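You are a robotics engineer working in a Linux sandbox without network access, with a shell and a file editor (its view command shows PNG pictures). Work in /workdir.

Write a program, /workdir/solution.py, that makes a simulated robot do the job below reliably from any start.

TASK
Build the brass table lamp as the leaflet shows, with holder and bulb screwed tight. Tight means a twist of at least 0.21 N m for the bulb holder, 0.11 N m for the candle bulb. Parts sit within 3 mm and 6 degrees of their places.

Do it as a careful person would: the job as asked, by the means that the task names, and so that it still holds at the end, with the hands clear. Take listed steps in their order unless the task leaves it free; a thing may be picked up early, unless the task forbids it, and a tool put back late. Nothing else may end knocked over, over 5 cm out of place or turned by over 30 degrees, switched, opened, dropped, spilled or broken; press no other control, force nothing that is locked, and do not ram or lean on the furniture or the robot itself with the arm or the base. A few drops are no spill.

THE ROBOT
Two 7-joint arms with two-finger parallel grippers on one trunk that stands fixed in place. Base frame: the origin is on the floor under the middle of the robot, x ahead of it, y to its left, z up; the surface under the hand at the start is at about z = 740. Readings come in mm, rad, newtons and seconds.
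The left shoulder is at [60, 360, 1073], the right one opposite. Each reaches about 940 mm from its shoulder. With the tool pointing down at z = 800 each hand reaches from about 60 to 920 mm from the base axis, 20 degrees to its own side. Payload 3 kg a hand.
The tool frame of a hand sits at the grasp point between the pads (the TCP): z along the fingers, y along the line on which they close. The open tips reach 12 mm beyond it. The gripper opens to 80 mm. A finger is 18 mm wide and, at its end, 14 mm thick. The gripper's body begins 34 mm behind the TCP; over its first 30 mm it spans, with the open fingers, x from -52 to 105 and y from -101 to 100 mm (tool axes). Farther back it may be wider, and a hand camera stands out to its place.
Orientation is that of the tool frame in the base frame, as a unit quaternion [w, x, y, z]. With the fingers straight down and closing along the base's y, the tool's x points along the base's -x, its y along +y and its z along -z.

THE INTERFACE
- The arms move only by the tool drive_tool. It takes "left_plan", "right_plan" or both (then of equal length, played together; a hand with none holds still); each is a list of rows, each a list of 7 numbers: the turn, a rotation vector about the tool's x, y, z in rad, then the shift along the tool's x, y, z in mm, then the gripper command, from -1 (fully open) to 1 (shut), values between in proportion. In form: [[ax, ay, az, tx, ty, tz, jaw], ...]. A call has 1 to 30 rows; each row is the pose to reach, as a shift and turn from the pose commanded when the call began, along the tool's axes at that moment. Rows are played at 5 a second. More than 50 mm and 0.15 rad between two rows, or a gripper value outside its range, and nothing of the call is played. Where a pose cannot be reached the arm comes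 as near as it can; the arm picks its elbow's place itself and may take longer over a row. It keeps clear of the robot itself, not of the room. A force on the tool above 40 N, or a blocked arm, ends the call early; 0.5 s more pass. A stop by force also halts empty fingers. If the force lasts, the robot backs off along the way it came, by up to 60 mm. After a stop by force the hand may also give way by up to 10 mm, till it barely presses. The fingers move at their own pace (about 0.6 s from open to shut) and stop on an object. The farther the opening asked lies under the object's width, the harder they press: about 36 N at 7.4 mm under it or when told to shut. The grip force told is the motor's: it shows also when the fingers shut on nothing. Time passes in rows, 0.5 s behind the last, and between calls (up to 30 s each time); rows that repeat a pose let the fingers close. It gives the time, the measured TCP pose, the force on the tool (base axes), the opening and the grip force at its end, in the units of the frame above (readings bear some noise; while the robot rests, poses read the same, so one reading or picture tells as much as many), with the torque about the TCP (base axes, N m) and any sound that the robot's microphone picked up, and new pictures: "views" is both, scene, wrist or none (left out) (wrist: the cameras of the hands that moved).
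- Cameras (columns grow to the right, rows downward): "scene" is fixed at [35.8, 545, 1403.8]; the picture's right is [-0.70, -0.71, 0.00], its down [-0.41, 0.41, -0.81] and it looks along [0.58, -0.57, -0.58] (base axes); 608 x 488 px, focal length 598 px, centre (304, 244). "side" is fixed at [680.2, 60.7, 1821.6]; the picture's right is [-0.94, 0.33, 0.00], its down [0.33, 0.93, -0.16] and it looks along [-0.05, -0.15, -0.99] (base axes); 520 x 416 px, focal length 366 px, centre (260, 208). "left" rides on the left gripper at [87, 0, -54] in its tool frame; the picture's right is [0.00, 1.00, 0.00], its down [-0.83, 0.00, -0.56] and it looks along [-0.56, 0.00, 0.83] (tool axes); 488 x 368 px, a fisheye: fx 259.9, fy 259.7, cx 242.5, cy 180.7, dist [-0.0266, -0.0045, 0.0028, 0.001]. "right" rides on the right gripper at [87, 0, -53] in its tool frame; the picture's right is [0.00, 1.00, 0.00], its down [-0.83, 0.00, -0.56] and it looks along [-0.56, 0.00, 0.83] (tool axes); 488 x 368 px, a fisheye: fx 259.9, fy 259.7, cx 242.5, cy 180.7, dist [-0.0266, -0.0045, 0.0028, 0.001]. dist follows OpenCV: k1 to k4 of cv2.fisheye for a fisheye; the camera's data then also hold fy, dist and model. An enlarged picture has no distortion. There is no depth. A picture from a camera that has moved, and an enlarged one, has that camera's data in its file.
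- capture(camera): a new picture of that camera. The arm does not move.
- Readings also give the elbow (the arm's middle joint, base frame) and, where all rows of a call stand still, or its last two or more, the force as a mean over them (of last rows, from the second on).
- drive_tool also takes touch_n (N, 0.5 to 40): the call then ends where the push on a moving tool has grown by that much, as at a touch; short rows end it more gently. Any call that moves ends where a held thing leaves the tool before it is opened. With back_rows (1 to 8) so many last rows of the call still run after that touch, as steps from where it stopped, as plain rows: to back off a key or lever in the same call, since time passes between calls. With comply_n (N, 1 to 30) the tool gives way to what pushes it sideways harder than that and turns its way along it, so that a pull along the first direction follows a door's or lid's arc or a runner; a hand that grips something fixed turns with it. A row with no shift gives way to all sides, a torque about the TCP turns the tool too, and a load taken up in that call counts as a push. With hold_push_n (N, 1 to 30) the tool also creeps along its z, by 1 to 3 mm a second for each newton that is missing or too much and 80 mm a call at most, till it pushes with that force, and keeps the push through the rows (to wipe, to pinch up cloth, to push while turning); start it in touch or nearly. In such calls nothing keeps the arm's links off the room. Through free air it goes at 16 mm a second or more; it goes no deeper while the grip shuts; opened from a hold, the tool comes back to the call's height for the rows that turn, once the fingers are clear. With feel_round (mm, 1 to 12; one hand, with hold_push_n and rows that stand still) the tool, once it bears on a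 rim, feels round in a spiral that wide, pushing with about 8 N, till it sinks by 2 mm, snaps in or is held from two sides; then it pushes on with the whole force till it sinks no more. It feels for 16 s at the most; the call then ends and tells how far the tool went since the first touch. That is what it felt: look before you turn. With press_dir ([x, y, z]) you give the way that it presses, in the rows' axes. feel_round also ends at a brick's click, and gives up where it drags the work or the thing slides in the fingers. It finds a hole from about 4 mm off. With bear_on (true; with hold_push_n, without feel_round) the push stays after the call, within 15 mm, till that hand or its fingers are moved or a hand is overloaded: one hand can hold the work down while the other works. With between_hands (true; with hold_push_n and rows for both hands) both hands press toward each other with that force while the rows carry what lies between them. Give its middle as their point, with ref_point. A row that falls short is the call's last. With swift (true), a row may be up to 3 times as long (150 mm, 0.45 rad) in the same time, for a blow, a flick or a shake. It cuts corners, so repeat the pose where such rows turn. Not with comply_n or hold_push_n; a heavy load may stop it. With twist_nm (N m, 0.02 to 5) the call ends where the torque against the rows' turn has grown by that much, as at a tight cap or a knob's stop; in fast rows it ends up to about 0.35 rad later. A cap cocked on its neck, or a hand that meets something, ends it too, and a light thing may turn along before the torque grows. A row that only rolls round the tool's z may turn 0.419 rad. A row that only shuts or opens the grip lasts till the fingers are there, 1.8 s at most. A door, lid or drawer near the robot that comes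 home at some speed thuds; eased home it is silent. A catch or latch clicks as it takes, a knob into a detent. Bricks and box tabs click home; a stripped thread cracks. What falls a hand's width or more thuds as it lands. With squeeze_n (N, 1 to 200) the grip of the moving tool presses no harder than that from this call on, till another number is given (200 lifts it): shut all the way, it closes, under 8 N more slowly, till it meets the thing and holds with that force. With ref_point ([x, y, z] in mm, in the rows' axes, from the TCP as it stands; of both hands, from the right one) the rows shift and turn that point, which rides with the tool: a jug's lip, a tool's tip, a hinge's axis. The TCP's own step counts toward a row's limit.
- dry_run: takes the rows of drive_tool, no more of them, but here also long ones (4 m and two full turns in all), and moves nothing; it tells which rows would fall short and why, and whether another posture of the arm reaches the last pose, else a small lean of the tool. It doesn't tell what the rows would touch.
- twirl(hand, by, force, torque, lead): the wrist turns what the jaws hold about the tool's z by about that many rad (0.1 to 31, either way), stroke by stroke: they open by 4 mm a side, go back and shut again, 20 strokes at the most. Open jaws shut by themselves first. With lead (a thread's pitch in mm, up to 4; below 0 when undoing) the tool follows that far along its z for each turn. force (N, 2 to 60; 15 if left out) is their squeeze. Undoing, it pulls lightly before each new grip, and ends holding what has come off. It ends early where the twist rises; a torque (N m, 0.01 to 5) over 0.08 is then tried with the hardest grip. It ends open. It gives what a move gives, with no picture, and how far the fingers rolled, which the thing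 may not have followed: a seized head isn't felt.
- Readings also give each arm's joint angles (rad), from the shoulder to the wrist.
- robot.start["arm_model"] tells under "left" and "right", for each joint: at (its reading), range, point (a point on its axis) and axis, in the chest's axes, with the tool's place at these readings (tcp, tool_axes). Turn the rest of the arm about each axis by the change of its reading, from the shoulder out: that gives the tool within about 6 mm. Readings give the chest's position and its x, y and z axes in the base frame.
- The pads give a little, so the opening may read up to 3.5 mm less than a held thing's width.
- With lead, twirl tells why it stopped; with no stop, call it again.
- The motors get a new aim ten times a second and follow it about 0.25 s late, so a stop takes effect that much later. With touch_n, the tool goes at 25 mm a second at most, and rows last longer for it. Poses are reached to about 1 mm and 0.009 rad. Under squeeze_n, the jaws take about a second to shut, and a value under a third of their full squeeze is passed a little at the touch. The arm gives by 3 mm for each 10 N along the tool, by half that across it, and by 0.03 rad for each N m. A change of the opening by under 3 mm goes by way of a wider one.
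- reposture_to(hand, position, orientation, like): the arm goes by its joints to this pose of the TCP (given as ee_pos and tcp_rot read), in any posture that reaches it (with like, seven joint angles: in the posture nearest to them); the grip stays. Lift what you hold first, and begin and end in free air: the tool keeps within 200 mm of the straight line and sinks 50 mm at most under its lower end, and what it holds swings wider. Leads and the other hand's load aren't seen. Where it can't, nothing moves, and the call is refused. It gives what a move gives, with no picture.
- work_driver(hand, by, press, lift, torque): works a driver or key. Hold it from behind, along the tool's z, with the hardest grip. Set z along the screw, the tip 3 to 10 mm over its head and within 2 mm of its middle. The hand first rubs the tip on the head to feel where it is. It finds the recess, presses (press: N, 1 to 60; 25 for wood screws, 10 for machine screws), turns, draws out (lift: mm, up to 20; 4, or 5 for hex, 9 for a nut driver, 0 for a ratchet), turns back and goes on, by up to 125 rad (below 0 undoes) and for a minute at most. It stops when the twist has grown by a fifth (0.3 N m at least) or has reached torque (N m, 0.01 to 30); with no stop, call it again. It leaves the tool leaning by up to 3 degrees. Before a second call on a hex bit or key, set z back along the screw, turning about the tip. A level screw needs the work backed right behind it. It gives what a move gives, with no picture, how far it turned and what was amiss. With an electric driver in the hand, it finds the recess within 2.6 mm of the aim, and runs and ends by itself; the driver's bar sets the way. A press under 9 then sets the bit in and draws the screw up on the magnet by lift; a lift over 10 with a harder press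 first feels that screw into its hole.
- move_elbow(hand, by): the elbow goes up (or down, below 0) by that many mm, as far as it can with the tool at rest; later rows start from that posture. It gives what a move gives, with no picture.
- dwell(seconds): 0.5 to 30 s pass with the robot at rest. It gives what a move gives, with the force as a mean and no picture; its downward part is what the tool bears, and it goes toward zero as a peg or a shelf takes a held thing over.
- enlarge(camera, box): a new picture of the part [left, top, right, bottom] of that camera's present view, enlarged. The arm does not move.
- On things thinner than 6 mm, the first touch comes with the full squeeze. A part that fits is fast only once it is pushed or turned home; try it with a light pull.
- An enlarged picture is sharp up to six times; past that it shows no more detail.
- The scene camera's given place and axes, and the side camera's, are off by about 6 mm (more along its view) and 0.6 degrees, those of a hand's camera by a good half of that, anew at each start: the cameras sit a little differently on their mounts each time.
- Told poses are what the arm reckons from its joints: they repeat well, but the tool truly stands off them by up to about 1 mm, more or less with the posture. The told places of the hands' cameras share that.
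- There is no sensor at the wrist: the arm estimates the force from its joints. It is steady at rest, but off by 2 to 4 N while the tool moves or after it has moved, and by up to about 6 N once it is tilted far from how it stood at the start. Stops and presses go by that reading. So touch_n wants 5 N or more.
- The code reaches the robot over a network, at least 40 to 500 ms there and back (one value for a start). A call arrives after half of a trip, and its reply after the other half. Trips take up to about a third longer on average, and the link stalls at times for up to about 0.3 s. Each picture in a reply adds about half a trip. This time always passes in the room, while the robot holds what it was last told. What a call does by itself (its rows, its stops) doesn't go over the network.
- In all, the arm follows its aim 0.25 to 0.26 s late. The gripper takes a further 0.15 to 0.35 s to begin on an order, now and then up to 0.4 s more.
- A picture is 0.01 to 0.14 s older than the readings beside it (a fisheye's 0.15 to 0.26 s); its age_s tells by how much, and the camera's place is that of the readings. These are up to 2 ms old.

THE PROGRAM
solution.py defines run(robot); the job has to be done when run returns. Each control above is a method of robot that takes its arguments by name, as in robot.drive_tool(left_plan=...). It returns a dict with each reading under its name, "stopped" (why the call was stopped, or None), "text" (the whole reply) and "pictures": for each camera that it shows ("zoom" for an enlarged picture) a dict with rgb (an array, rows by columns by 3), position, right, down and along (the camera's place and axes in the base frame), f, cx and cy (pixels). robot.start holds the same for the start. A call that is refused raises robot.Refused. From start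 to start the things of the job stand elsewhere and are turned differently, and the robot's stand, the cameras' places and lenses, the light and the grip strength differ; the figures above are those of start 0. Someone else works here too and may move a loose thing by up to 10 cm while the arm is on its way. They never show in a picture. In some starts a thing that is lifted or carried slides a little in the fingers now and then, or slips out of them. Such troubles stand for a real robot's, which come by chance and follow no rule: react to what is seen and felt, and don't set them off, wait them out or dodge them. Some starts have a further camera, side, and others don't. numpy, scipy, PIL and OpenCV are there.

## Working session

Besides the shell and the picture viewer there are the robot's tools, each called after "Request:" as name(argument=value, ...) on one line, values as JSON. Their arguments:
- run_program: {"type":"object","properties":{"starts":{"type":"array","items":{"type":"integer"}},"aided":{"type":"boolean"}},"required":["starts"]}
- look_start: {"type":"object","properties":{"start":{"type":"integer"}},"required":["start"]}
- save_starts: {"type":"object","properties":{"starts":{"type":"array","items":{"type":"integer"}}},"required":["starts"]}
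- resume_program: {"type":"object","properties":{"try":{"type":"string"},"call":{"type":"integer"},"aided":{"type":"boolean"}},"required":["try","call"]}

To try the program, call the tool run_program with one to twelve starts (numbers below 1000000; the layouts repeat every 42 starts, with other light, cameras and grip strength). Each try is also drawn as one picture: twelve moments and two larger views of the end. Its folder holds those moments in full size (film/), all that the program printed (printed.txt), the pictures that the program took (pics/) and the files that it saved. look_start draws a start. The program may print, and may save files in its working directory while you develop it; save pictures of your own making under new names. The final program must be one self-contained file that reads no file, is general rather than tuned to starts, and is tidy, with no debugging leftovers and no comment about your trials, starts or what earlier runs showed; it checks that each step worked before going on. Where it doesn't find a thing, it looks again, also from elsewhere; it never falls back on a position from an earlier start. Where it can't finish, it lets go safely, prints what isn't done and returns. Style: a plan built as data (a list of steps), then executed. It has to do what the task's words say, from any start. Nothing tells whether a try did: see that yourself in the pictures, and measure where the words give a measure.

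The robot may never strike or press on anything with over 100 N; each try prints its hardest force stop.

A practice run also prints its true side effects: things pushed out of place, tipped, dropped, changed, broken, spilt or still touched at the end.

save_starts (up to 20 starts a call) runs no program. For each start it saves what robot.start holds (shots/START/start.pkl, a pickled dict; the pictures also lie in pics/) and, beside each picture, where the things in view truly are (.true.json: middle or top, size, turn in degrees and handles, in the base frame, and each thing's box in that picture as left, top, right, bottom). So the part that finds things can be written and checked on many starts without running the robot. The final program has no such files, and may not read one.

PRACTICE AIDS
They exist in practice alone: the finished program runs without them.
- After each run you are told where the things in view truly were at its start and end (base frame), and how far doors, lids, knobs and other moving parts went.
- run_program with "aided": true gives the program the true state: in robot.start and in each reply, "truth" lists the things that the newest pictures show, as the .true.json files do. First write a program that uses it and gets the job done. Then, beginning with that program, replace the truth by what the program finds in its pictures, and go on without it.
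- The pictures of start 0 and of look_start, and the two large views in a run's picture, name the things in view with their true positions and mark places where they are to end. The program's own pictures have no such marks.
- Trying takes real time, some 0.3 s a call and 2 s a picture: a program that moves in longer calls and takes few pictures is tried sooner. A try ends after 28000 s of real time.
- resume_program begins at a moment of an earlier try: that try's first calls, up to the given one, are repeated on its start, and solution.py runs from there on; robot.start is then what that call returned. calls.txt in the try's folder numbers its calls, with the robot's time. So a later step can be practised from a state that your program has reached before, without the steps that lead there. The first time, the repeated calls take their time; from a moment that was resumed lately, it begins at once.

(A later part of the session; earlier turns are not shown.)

View /workdir/dev/m.png

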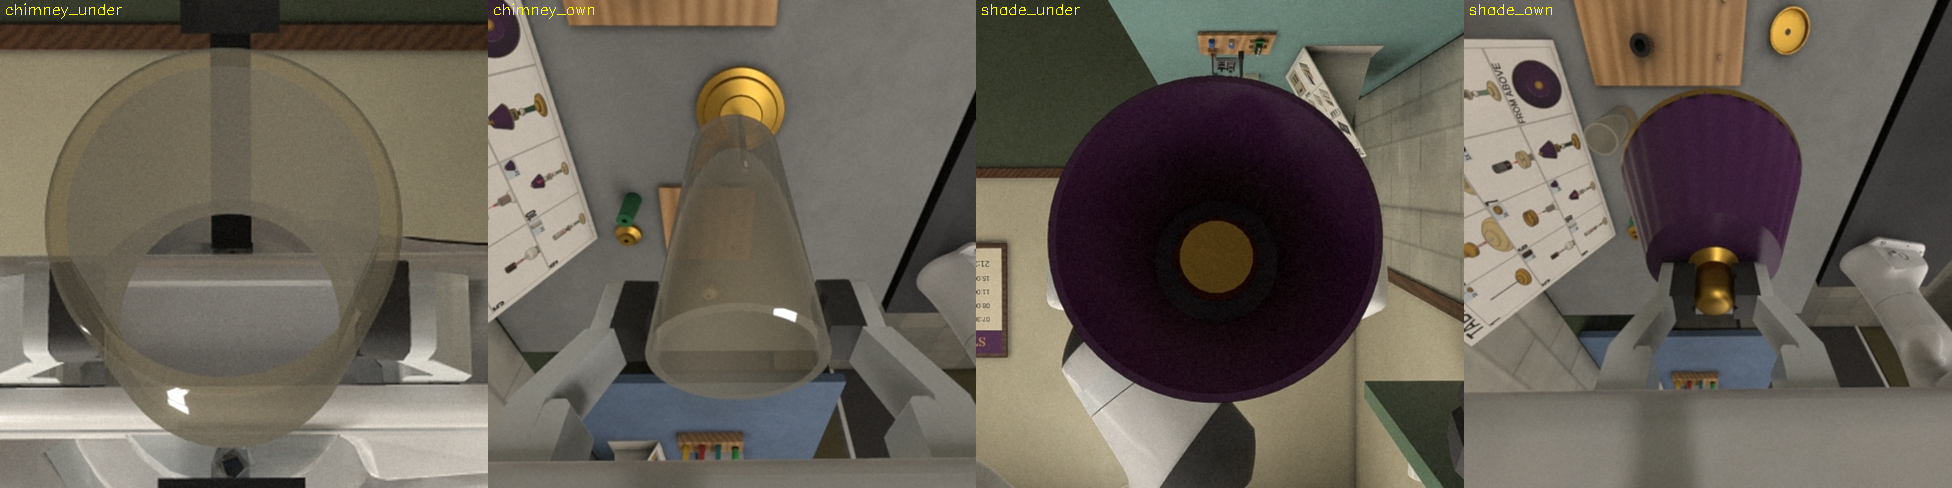

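```bash
cd /workdir; wc dev/src/*; cat dev/src/00_head.py dev/src/10_geom.py dev/src/15_things.py
```

```text
   44   262  1643 dev/src/00_head.py
  196  1065  8262 dev/src/10_geom.py
   41   287  1977 dev/src/15_things.py
  207  1257 10026 dev/src/20_view.py
  105   682  5637 dev/src/30_find.py
  593  3553 27545 total
"""Build the brass table lamp: stack the parts on the foot's rod, screw holder and bulb tight,
and put chimney and shade on.

All lengths are in mm and, unless said otherwise, in the robot's base frame.
"""
from dataclasses import dataclass
from functools import cached_property

import cv2
import numpy as np
from scipy.optimize import least_squares
from scipy.spatial import ConvexHull
from scipy.spatial.transform import Rotation

X, Y, Z = np.eye(3)
TABLE = 740.0
BOARD = 10.0
FAINT_EDGE = 8.0
ROUGH = (4, 3, 2, 1.5, 1)
FINE = (2, 1.5, 1, 0.7, 0.5, 0.4, 0.3, 0.3)
WORKTOP = (230, 1000, -580, 580)    # x and y bounds of the search for things

# Mean and spread of log(red / green), log(blue / green) and log(green), against the table's grey.
COLOURS = {
    "grey": ((0.00, 0.00, -0.08), (0.020, 0.020, 0.20)),
    "wood": ((0.25, -0.32, 0.00), (0.040, 0.050, 0.18)),
    "brass": ((0.25, -0.85, 0.05), (0.060, 0.200, 0.45)),
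    "green": ((-0.45, -0.32, -0.45), (0.180, 0.100, 0.30)),
    "white": ((0.035, -0.05, 0.42), (0.025, 0.030, 0.18)),
    "brown": ((0.27, -0.20, -0.75), (0.070, 0.090, 0.35)),
    "black": ((0.06, -0.06, -1.25), (0.070, 0.090, 0.40)),
    "glass": ((0.06, -0.13, -0.08), (0.035, 0.040, 0.20)),
    "purple": ((0.48, 0.45, -1.00), (0.120, 0.160, 0.25)),
}

PALM = (-28, 28, -102, 102, -105, -34)


def finger_boxes(gap):
    boxes = []
    for x, inner, outer, back, front in ((9.5, 0, 14, -7, 12), (11, 3, 22, -20, -7), (12, 9, 27, -34, -20)):
        boxes += [(-x, x, gap / 2 + inner, gap / 2 + outer, back, front),
                  (-x, x, -gap / 2 - outer, -gap / 2 - inner, back, front)]
    return boxes


# --------------------------------------------------------------------------- geometry

def unit(v):
    v = np.asarray(v, float)
    return v / np.maximum(np.linalg.norm(v, axis=-1, keepdims=True), 1e-12)


def turn(rotvec):
    return Rotation.from_rotvec(rotvec).as_matrix()


def rotvec(matrix):
    return Rotation.from_matrix(matrix).as_rotvec()


def angle(a, b):
    """Angle between two directions in degrees."""
    return float(np.degrees(np.arccos(np.clip(unit(a) @ unit(b), -1, 1))))


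def heading(degrees):
    return np.array([np.cos(np.radians(degrees)), np.sin(np.radians(degrees)), 0.0])


def swing(a, b):
    """The smallest rotation that takes direction a to direction b."""
    axis = np.cross(a, b)
    if np.linalg.norm(axis) < 1e-9:
        axis = np.cross(a, X if abs(a[0]) < 0.9 else Y)
    return turn(unit(axis) * np.radians(angle(a, b)))


@dataclass(frozen=True)
class Pose:
    """A frame: its origin and its axes (columns) in some other frame."""
    p: np.ndarray
    R: np.ndarray

    @staticmethod
    def along(point, axis):
        return Pose(np.asarray(point, float), swing(Z, unit(axis)))

    @property
    def axis(self):
        return self.R[:, 2]

    def __mul__(self, other):
        return Pose(self.p + self.R @ other.p, self.R @ other.R)

    def inverse(self):
        return Pose(-self.R.T @ self.p, self.R.T)

    def outward(self, points):
        return np.asarray(points) @ self.R.T + self.p

    def inward(self, points):
        return (np.asarray(points) - self.p) @ self.R

    def shifted(self, by):
        return Pose(self.p + by, self.R)


class Solid:
    """A solid of revolution about z, given by its closed (r, z) profile, outside to the right."""

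    def __init__(self, profile):
        self.profile = np.array(profile, float)
        self.run = np.roll(self.profile, -1, 0) - self.profile
        self.normal = unit(self.run[:, ::-1] * [1, -1])
        self.radius, self.height = self.profile.max(0)
        self.middle = Z * self.height / 2
        corners = np.vstack([self.profile, [[0, 0], [0, self.height]]])
        self.hull = corners[ConvexHull(corners).vertices]

    def rings(self, profile, spacing):
        out = []
        for r, z in profile:
            a = np.linspace(0, 2 * np.pi, int(2 * np.pi * r / spacing) + 1, endpoint=False)
            out.append(np.c_[r * np.cos(a), r * np.sin(a), np.full(len(a), z)])
        return np.vstack(out)

    @cached_property
    def corners(self):
        return self.rings(self.hull, self.radius / 4)

    @cached_property
    def skin(self):
        """Points that cover the surface."""
        line = [p + d * t for p, d in zip(self.profile, self.run)
                for t in np.linspace(0, 1, int(np.linalg.norm(d) / 7) + 1, endpoint=False)]
        return self.rings(line, min(5, self.radius / 4))

    def flipped(self, pose):
        """The same place, end for end."""
        return Pose.along(pose.outward(2 * self.middle), -pose.axis)

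    def depth(self, axis):
        """How far the solid reaches below its origin when its axis points this way."""
        r, z = self.profile.T
        return float(np.max(r * np.hypot(*axis[:2]) - z * axis[2]))

    def resting(self, axis, place, floor):
        """The pose with this axis, the middle over a place and the lowest point on a floor."""
        origin = np.asarray(place) - axis * self.height / 2
        return Pose.along([*origin[:2], floor + self.depth(axis)], axis)

    def stances(self, place):
        """The ways in which it may stand or lie at a place, on the table or on a board."""
        rise = np.roll(self.hull, -1, 0) - self.hull
        dr, dz = rise[rise[:, 1].argmax()]
        axes = [Z, -Z] + [unit(heading(yaw) * dz + Z * dr) for yaw in range(0, 360, 15)]
        return [self.resting(axis, place, TABLE + BOARD / 2) for axis in axes]

    def edges(self, eye):
        """Points and tangents of the contours and creases that are seen from the eye."""
        rho, bearing = np.hypot(*eye[:2]), np.arctan2(eye[1], eye[0])
        spacing = np.clip(self.radius / 8, 1.5, 5)
        points, tangents, outs = [], [], []
        for i, (r, z) in enumerate(self.profile):
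            before, after = self.normal[i - 1], self.normal[i]
            if r > 1 and (before @ after < 0.999):
                a = np.linspace(0, 2 * np.pi, max(int(2 * np.pi * r / spacing), 20), endpoint=False)
                toward = np.c_[rho * np.cos(a - bearing) - r, np.full(len(a), eye[2] - z)]
                fronts = (toward @ before > 0).astype(int) + (toward @ after > 0)
                sharp = before @ after < 0.9
                a = a[(fronts == 1) | (sharp & (fronts == 2))]
                radial = np.c_[np.cos(a), np.sin(a), 0 * a]
                points.append(radial * r + Z * z)
                tangents.append(np.cross(Z, radial))
                out = unit(before + after)
                outs.append(radial * out[0] + Z * out[1])
            dr, dz = self.run[i]
            grazing = after[0] * r + after[1] * (z - eye[2])
            if r + dr / 2 > 1 and abs(grazing) < abs(after[0]) * rho:
                count = int(np.hypot(dr, dz) / spacing + 0.5)
                t = ((np.arange(count) + 0.5) / max(count, 1))[:, None]
                for side in (-1, 1):
                    a = bearing + side * np.arccos(grazing / (after[0] * rho))
                    radial = np.array([np.cos(a), np.sin(a), 0])
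                    points.append(radial * (r + dr * t) + Z * (z + dz * t))
                    tangents.append(np.tile(unit(radial * dr + Z * dz), (count, 1)))
                    outs.append(np.tile(radial * after[0] + Z * after[1], (count, 1)))
        points, tangents, outs = map(np.vstack, (points, tangents, outs))
        seen = ~self.hides(points + 0.15 * outs, eye)
        return points[seen], tangents[seen]

    def hides(self, points, eye):
        """Whether the surface lies between each point and the eye."""
        ray = eye - points
        nr, nz = self.normal.T
        level = (self.normal * self.profile).sum(1) - np.outer(points[:, 2], nz)
        slope = np.outer(ray[:, 2], nz)
        a = np.outer((ray[:, :2] ** 2).sum(1), nr ** 2) - slope ** 2
        b = np.outer((ray[:, :2] * points[:, :2]).sum(1), nr ** 2) + level * slope
        c = np.outer((points[:, :2] ** 2).sum(1), nr ** 2) - level ** 2
        square = np.where(np.abs(nr) < 1e-9, 0, b * b - a * c)
        hit = np.zeros(len(points), bool)
        for side in (-1, 1):
            t = (-b + side * np.sqrt(np.maximum(square, 0))) / np.where(np.abs(a) < 1e-12, 1e-12, a)
            at = points[:, None] + t[..., None] * ray[:, None]
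            offset = np.stack([np.hypot(at[..., 0], at[..., 1]), at[..., 2]], -1) - self.profile
            along = (offset * self.run).sum(-1) / (self.run ** 2).sum(-1)
            on = np.abs((offset * self.normal).sum(-1)) < 0.01
            hit |= ((square >= 0) & (t > 0) & (t < 1) & on & (along >= 0) & (along <= 1)).any(1)
        return hit


class Sheet:
    """A thing that is known by one flat four-sided face, with pegs (x, y, radius, top) on it."""

    def __init__(self, corners, pegs=()):
        self.corners = np.array(corners, float)
        self.pegs = pegs
        self.middle = self.corners.mean(0)
        self.radius = np.linalg.norm(self.corners - self.middle, axis=1).max()
        self.height = self.corners[:, 2].max()

    @cached_property
    def skin(self):
        a, b, _, d = self.corners
        u, v = (np.linspace(0, 1, int(np.linalg.norm(end - a) / 6) + 1) for end in (b, d))
        face = (a + u[:, None, None] * (b - a) + v[None, :, None] * (d - a)).reshape(-1, 3)
        pegs = [heading(around) * r + [x, y, z] for x, y, r, top in self.pegs
                for around in range(0, 360, 30) for z in (top, top - 6)]
        return np.vstack([face, *pegs])

    def stances(self, place):
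        turns = [turn(Z * np.radians(yaw)) for yaw in range(-42, 43, 6)]
        return [Pose(np.r_[(place - R @ self.middle)[:2], TABLE], R) for R in turns]

    def edges(self, eye):
        run = np.roll(self.corners, -1, 0) - self.corners
        t = np.linspace(0.03, 0.97, 30)[:, None, None]
        return (self.corners + t * run).reshape(-1, 3), np.tile(unit(run), (30, 1))
# --------------------------------------------------------------------------- the things

@dataclass(frozen=True, eq=False)
class Thing:
    name: str
    colour: str
    shape: object


def ring(*outside):
    """A solid with the bore for the rod, which is chamfered at its lower end."""
    return Solid([(5.3, 0), *outside, (4.5, outside[-1][1]), (4.5, 0.8)])


def board(x, y, *pegs):
    return Sheet([(-x, -y, BOARD), (x, -y, BOARD), (x, y, BOARD), (-x, y, BOARD)], pegs)


FOOT = Thing("foot", "brass", Solid([
    (0, 1.5), (61, 1.5), (61, 9.65), (51.85, 12.2), (49.25, 17.05), (29.85, 20.9), (28.05, 24),
    (3.75, 24), (3.75, 159), (3, 161), (0, 161)]))
COLLAR = Thing("collar", "brass", ring((24, 0), (23.5, 9.5), (13.9, 14.8), (13, 22)))
COLUMN = Thing("column", "green", ring((14.85, 0), (12.9, 56)))
BEAD = Thing("bead", "white", ring((11, 0), (17.9, 7), (17.9, 19), (11, 26)))
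SLEEVE = Thing("sleeve", "brown", ring((11, 0), (11, 20)))
CUP = Thing("cup", "brass", ring((28.7, 0), (29, 15), (27.7, 15), (26.4, 4)))
HOLDER = Thing("bulb holder", "black", Solid([
    (5.3, 0), (13.6, 0), (14.4, 1.5), (14.6, 17), (15.1, 19), (15, 38), (14.1, 40), (8.6, 40),
    (7.3, 38.7), (7, 24), (0, 24), (0, 12), (4.3, 12), (4.3, 1)]))
BULB = Thing("bulb", "white", Solid([
    (0, 0), (4.6, 0), (6.8, 3.8), (6.8, 15.8), (10.5, 16), (16.4, 29), (16.4, 46.2), (5, 68.2),
    (3.8, 70), (0, 70)]))
CHIMNEY = Thing("chimney", "glass", Solid([(22, 0), (25, 0), (25, 112), (22, 112)]))
SHADE = Thing("shade", "purple", Solid([
    (0, 0), (65.9, 0), (64.5, 3.8), (31.9, 72.7), (12, 72.7), (8, 77), (8.1, 92.3), (6.7, 94), (0, 94)]))
LEAFLET = Thing("leaflet", "white", Sheet([(0, -210, 0), (193, -210, 265), (193, 210, 265), (0, 210, 0)]))
PARTS_BOARD = Thing("parts board", "wood", board(
    123.5, 107, (-87, -67.5, 14, 28), (-87, -1, 4, 22), (-83.5, 66, 4, 22)))
PEG_BOARD = Thing("peg board", "wood", board(79, 84, *[(x, y, 4, 22) for x in (-45, 40) for y in (-40, 50)]))
```

```bash
cd /workdir; cat dev/src/20_view.py dev/src/30_find.py
```

```text
# --------------------------------------------------------------------------- pictures

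@dataclass
class Camera:
    mount: Pose                 # its place in the tool's frame
    grey: np.ndarray = None     # the colour in which it shows the table


class View:
    """One picture of a hand camera, with the tool's pose when it was taken."""

    def __init__(self, picture, source, tool, gap):
        self.rgb = picture["rgb"]
        self.source, self.tool, self.gap = source, tool, gap
        self.focal = np.array([picture["f"], picture.get("fy", picture["f"])])
        self.centre = np.array([picture["cx"], picture["cy"]])
        self.dist = picture.get("dist")
        self.levels = [self.rgb.astype(np.float32)]

    @property
    def camera(self):
        return self.tool * self.source.mount

    def project(self, points):
        q = self.camera.inward(points)
        if self.dist is None:
            return q[..., :2] / np.maximum(q[..., 2:], 1) * self.focal + self.centre
        r = np.maximum(np.linalg.norm(q[..., :2], axis=-1, keepdims=True), 1e-9)
        theta = np.arctan2(r, q[..., 2:])
        bent = theta * (1 + sum(k * theta ** (2 * i + 2) for i, k in enumerate(self.dist)))
        return q[..., :2] / r * bent * self.focal + self.centre

    def rays(self, pixels):
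        """Directions, in the base frame, in which these pixels look."""
        q = (pixels - self.centre) / self.focal
        if self.dist is None:
            return unit(np.concatenate([q, np.ones_like(q[..., :1])], -1)) @ self.camera.R.T
        theta = bent = np.maximum(np.linalg.norm(q, axis=-1, keepdims=True), 1e-9)
        for _ in range(4):
            theta = bent / (1 + sum(k * theta ** (2 * i + 2) for i, k in enumerate(self.dist)))
        return np.concatenate([q / bent * np.sin(theta), np.cos(theta)], -1) @ self.camera.R.T

    def scale(self, point):
        """Pixels per millimetre at a point."""
        offset = point - self.camera.p
        across = unit(np.cross(offset, self.camera.R[:, 1]))
        return float(np.linalg.norm(self.project(point + across) - self.project(point)))

    @cached_property
    def depth(self):
        """For each pixel, how far away the hand itself is (infinite where it does not show)."""
        rows, columns = np.indices(self.rgb.shape[:2])
        pixels = np.stack([columns, rows], -1)[::2, ::2] + 1.0
        rays = self.rays(pixels) @ self.tool.R + 1e-9
        depth = np.full(rays.shape[:2], np.inf, np.float32)
        for box in finger_boxes(self.gap) + [PALM]:
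            low, high = ((np.array(box[end::2]) - self.source.mount.p) / rays for end in (0, 1))
            enter, leave = np.minimum(low, high).max(-1), np.maximum(low, high).min(-1)
            depth = np.where((enter < leave) & (enter > 0), np.minimum(depth, enter), depth)
        if self.dist is not None:
            depth[np.linalg.norm(pixels - self.centre, axis=-1) > 255] = 0
        return cv2.erode(depth[rows // 2, columns // 2], np.ones((5, 5)))

    def sees(self, points, pixels):
        """Whether points fall inside the picture, clear of the hand."""
        height, width = self.rgb.shape[:2]
        inside = ((pixels > 2) & (pixels < [width - 3, height - 3])).all(-1)
        u, v = np.clip(pixels, 0, [width - 1, height - 1]).astype(int).T
        return inside & (self.depth[v, u] > np.linalg.norm(points - self.camera.p, axis=-1) + 8)

    def sample(self, pixels, step):
        """Colours at these places, from a copy of the picture that suits steps of this length."""
        level = int(np.clip(np.round(np.log2(max(step, 1))), 0, 4))
        while len(self.levels) <= level:
            self.levels.append(cv2.pyrDown(self.levels[-1]))
        at = ((pixels - 0.5) / 2 ** level).astype(np.float32)
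        return cv2.remap(self.levels[level], at, None, cv2.INTER_LINEAR, borderMode=cv2.BORDER_REPLICATE)

    @cached_property
    def colours(self):
        """For each colour, how likely each pixel is to show it."""
        smooth = cv2.GaussianBlur(self.levels[0], (0, 0), 0.8 if self.dist else 1.5)
        red, green, blue = np.moveaxis(np.log((smooth + 4) / (self.source.grey + 4)), -1, 0)
        tint = np.stack([red - green, blue - green, green], -1)
        odds = {name: (1 + (((tint - mean) / spread) ** 2).sum(-1) / 5) ** -4 / np.prod(spread)
                for name, (mean, spread) in COLOURS.items()}
        total = sum(odds.values())
        return {name: (odd / total).astype(np.float32) for name, odd in odds.items()}

    def shows(self, colour, points):
        """Per point: evidence for the colour (-1 to 1), and whether the point is in sight (0 to 1)."""
        at = (self.project(points) - 0.5).astype(np.float32)
        clear = np.isinf(self.depth).astype(np.float32)
        return [cv2.remap(layer, at, None, cv2.INTER_LINEAR)
                for layer in (clear * (2 * self.colours[colour] - 1), clear)]


@dataclass
class Match:
    """Model edge points against the edges of one picture."""
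    points: np.ndarray      # base frame
    pulls: np.ndarray       # base-frame directions, square to the edge and to the line of sight
    misses: np.ndarray      # mm from each point to its edge, along its pull
    weights: np.ndarray     # 0 to 1: how clear that edge is


def match_edges(view, shape, pose, reach, screens=()):
    """Look for an edge within about `reach` mm of each edge point of a shape at a pose."""
    eye = view.camera.p
    points, tangents = shape.edges(pose.inward(eye))
    points, tangents = pose.outward(points), tangents @ pose.R.T
    seen = view.sees(points, view.project(points))
    for solid, place in screens:
        seen &= ~solid.hides(place.inward(points), place.inward(eye))
    if seen.sum() < 5:
        return Match(np.zeros((0, 3)), np.zeros((0, 3)), np.zeros(0), np.zeros(0))
    points, tangents = points[seen], tangents[seen]
    pixels = view.project(points)
    pulls = unit(np.cross(tangents, points - eye))
    along = unit(view.project(points + 0.1 * tangents) - pixels)
    across = along[:, ::-1] * [1, -1]
    gain = ((view.project(points + 0.1 * pulls) - pixels) * across).sum(1) * 10
    step = max(reach * np.median(np.abs(gain)) / 3, 0.7)
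    steps = np.arange(-9, 10) * step
    line = pixels[:, None] + steps[None, :, None] * across[:, None]
    strips = np.stack([view.sample(line + k * max(step, 1.5) * along[:, None], step) for k in (-1, 0, 1)])
    light = np.sqrt((strips.mean((0, 2, 3)) + 20) / 120)[:, None]
    normal = np.linalg.norm(strips[:, :, 2:].mean(0) - strips[:, :, :-2].mean(0), axis=-1)
    skew = np.linalg.norm(strips[2] - strips[0], axis=-1)[:, 1:-1]
    edge = np.maximum(normal - 0.6 * skew, 0) / light
    edge = np.maximum(edge - np.percentile(edge, 35, axis=1, keepdims=True), 0)
    steps = steps[1:-1]
    near = edge * np.exp(-0.5 * (steps / (3 * step)) ** 2)
    index = np.arange(len(steps))
    peak = near.argmax(1)
    bump = edge ** 2 * np.exp(-0.5 * ((index - peak[:, None]) / 1.5) ** 2) + 1e-9
    misses = (bump * steps).sum(1) / bump.sum(1) / gain
    strength = near.max(1) ** 2
    return Match(points, pulls, misses, strength / (strength + FAINT_EDGE ** 2))


@dataclass
class Fit:
    pose: Pose
    score: float            # the share of the shape's edges that the pictures bear out


def fit_pose(views, shape, pose, reaches, slack, screens=()):
    """Move a shape onto its edges in the pictures, in steps that reach less and less far.

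    `slack` is a function of the pose. It gives rows and values of further linear conditions on
    the step (shift of the middle in mm, turn about it in rad). Since the arm's readings are a
    little off, each view may see the shape shifted somewhat.
    """
    shifts = np.zeros((len(views), 3))
    size = 6 + shifts.size
    damping = np.r_[[0.05] * 3, [0.05 * shape.radius] * 3, [1.5] * shifts.size]
    for reach in reaches:
        middle = pose.outward(shape.middle)
        rows, values = slack(pose)
        rows = [np.diag(damping), np.pad(rows, ((0, 0), (0, shifts.size)))]
        values = [-damping * np.r_[np.zeros(6), shifts.ravel()], values]
        hits = []
        for i, view in enumerate(views):
            match = match_edges(view, shape, pose.shifted(shifts[i]), reach, screens)
            block = np.zeros((len(match.points), size))
            block[:, :3] = block[:, 6 + 3 * i:9 + 3 * i] = match.pulls
            block[:, 3:6] = np.cross(match.points - middle, match.pulls)
            weight = np.sqrt(match.weights / (1 + (match.misses / (0.6 * reach)) ** 2))
            rows.append(block * weight[:, None])
            values.append(match.misses * weight)
            hits.extend(match.weights * np.exp(-(match.misses / reach) ** 2))
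        step = np.linalg.lstsq(np.vstack(rows), np.concatenate(values), rcond=None)[0]
        R = turn(step[3:6]) @ pose.R
        pose = Pose(middle + step[:3] - R @ shape.middle, R)
        shifts += step[6:].reshape(-1, 3)
    return Fit(pose, sum(hits) / (len(hits) + 5))


def free(pose):
    return np.zeros((0, 6)), np.zeros(0)


def standing(height, firmness=30.0):
    """Conditions for a thing that stands level with its origin at a height."""
    def slack(pose):
        rows = np.diag([0, 0, firmness, 3000, 3000, 0])
        return rows, rows @ np.r_[0, 0, height - pose.p[2], np.cross(pose.axis, Z)]
    return slack


def fit_mount(views, poses):
    """The camera's true place on the hand, from where each view sees the same upright thing."""
    told = views[0].source.mount
    seen = [view.camera.inverse() * pose for view, pose in zip(views, poses)]

    def mount(x):
        return Pose(told.p + x[:3], turn(x[3:6]) @ told.R)

    def misfit(x):
        placed = [view.tool * mount(x) * pose for view, pose in zip(views, seen)]
        return np.concatenate([0.13 * x[:3], 65 * x[3:6]]
                              + [np.r_[pose.p - [*x[6:], TABLE], 130 * pose.axis[:2]] for pose in placed])

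    return mount(least_squares(misfit, np.r_[np.zeros(6), poses[0].p[:2]], loss="soft_l1").x)


# --------------------------------------------------------------------------- finding things

def level_grid(xs, ys, z):
    return np.stack(np.meshgrid(xs, ys, [z], indexing="ij"), -1)[:, :, 0]


def table_grey(views):
    """The colour of the bare table: that of the paler half of the worktop's middle."""
    points = level_grid(np.arange(250, 800, 10.0), np.arange(-500, 500, 10.0), TABLE).reshape(-1, 3)
    colours = np.vstack([view.sample(view.project(points)[None], 1)[0][view.sees(points, view.project(points))]
                         for view in views])
    saturation = np.ptp(colours, axis=1) / (colours.max(1) + 1)
    return np.median(colours[saturation < np.median(saturation) + 0.03], axis=0)


def colour_spots(views, thing, allowed, count):
    """Places on the worktop where a patch of the thing's colour and rough size shows."""
    step, size = 4.0, thing.shape.radius / 4.0
    grid = level_grid(np.arange(*WORKTOP[:2], step), np.arange(*WORKTOP[2:], step),
                      TABLE + min(thing.shape.middle[2], 35))
    evidence, sight = np.sum([view.shows(thing.colour, grid) for view in views], axis=0)
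    share = (evidence + sight) / (2 * sight + 0.5)
    patch = cv2.GaussianBlur(share, (0, 0), 0.4 * size) - 0.7 * cv2.GaussianBlur(share, (0, 0), 1.2 * size)
    patch *= allowed(grid)
    spots = []
    while len(spots) < count and patch.max() > 0.05:
        spots.append(grid[np.unravel_index(patch.argmax(), patch.shape)])
        patch[np.linalg.norm(grid - spots[-1], axis=-1) < thing.shape.radius + 10] = 0
    return spots


def match_outline(views, thing, poses, span):
    """Slide each pose by up to `span` mm to where the thing's outline holds its colour best.

    The fits come best first; a score of 1 means that colour throughout and none of it around.
    """
    shape = thing.shape
    step = float(np.clip(shape.radius / 14, 1.4, 6))
    slide, half = int(span / step), int((1.3 * shape.radius + 0.7 * shape.height) / step) + 4
    centre = np.mean([pose.outward(shape.middle) for pose in poses], axis=0)
    ticks = np.arange(-slide - half, slide + half + 1) * step
    grid = level_grid(centre[0] + ticks, centre[1] + ticks, centre[2])
    layers = [(view.camera.p, *view.shows(thing.colour, grid)) for view in views]
    fits = []
    for pose in poses:
        corners = pose.outward(shape.corners)
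        scores, weight = np.zeros((2 * slide + 1,) * 2), 0.1
        for eye, evidence, sight in layers:
            cast = eye + (corners - eye) * (centre[2] - eye[2]) / np.minimum(corners[:, 2:] - eye[2], -20)
            outline = cv2.convexHull(((cast - centre)[:, 1::-1] / step + half).astype(np.float32))
            inside = np.zeros((2 * half + 1,) * 2, np.float32)
            cv2.fillConvexPoly(inside, np.round(outline * 16).astype(np.int32), 1, shift=4)
            around = cv2.dilate(inside, cv2.getStructuringElement(cv2.MORPH_ELLIPSE, (7, 7))) - inside
            kernel = inside / (inside.sum() + 1) - around / (around.sum() + 1)
            seen = (np.abs(kernel) * sight[slide:len(ticks) - slide, slide:len(ticks) - slide]).sum()
            if seen > 0.4:
                scores += cv2.matchTemplate(evidence, kernel, cv2.TM_CCORR)
                weight += seen
        best = np.unravel_index(scores.argmax(), scores.shape)
        fits.append(Fit(pose.shifted(np.r_[(np.array(best) - slide) * step, 0]), scores.max() / weight))
    return sorted(fits, key=lambda fit: -fit.score)


def sightings(views, thing, allowed):
    """Likely poses of a thing anywhere on the worktop, best first."""
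    fits = []
    for spot in colour_spots(views, thing, allowed, 4):
        fit = match_outline(views, thing, thing.shape.stances(spot)[::2], 15 + 0.6 * thing.shape.radius)[0]
        again = thing.shape.stances(fit.pose.outward(thing.shape.middle))
        fits.append(match_outline(views, thing, again, 6 + 0.15 * thing.shape.radius)[0])
    return sorted(fits, key=lambda fit: -fit.score)


def supported(shape):
    """Conditions for a part whose lowest point is about at the height of table and boards."""
    def slack(pose):
        lowest = pose.p[2] - shape.depth(pose.axis)
        return np.array([[0, 0, 0.1, 0, 0, 0]]), np.array([0.1 * (TABLE + BOARD / 2 - lowest)])
    return slack


def polish(views, shape, pose, slack, screens=()):
    """The best fit near a pose. Jolts shake it loose from edges that merely run near the right ones."""
    best = fit_pose(views, shape, pose, FINE, slack, screens)
    sight = pose.p - views[0].camera.p
    size = np.clip(shape.radius / 20, 0.7, 2)
    for jolt in np.random.default_rng(0).normal(size=(12, 7)):
        R = turn(0.04 * jolt[:3]) @ best.pose.R
        middle = best.pose.outward(shape.middle) + size * jolt[3:6] + 0.02 * jolt[6] * sight
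        fit = fit_pose(views, shape, Pose(middle - R @ shape.middle, R), FINE, slack, screens)
        best = max(best, fit, key=lambda fit: fit.score)
    return best


def identify(views, thing, place, screens=()):
    """The pose of a part that close views show near a place, however it stands or lies."""
    shape, slack = thing.shape, supported(thing.shape)
    leaning = [shape.resting(unit(Z + 0.25 * heading(yaw)), place, TABLE) for yaw in range(0, 360, 60)]
    poses = [fit.pose for fit in match_outline(views, thing, shape.stances(place) + leaning, 25)[:14]]
    fits = [fit_pose(views, shape, pose, ROUGH, slack, screens) for pose in poses]
    pose = max(fits, key=lambda fit: fit.score).pose
    fits = [polish(views, shape, either, slack, screens) for either in (pose, shape.flipped(pose))]
    return max(fits, key=lambda fit: fit.score)
```

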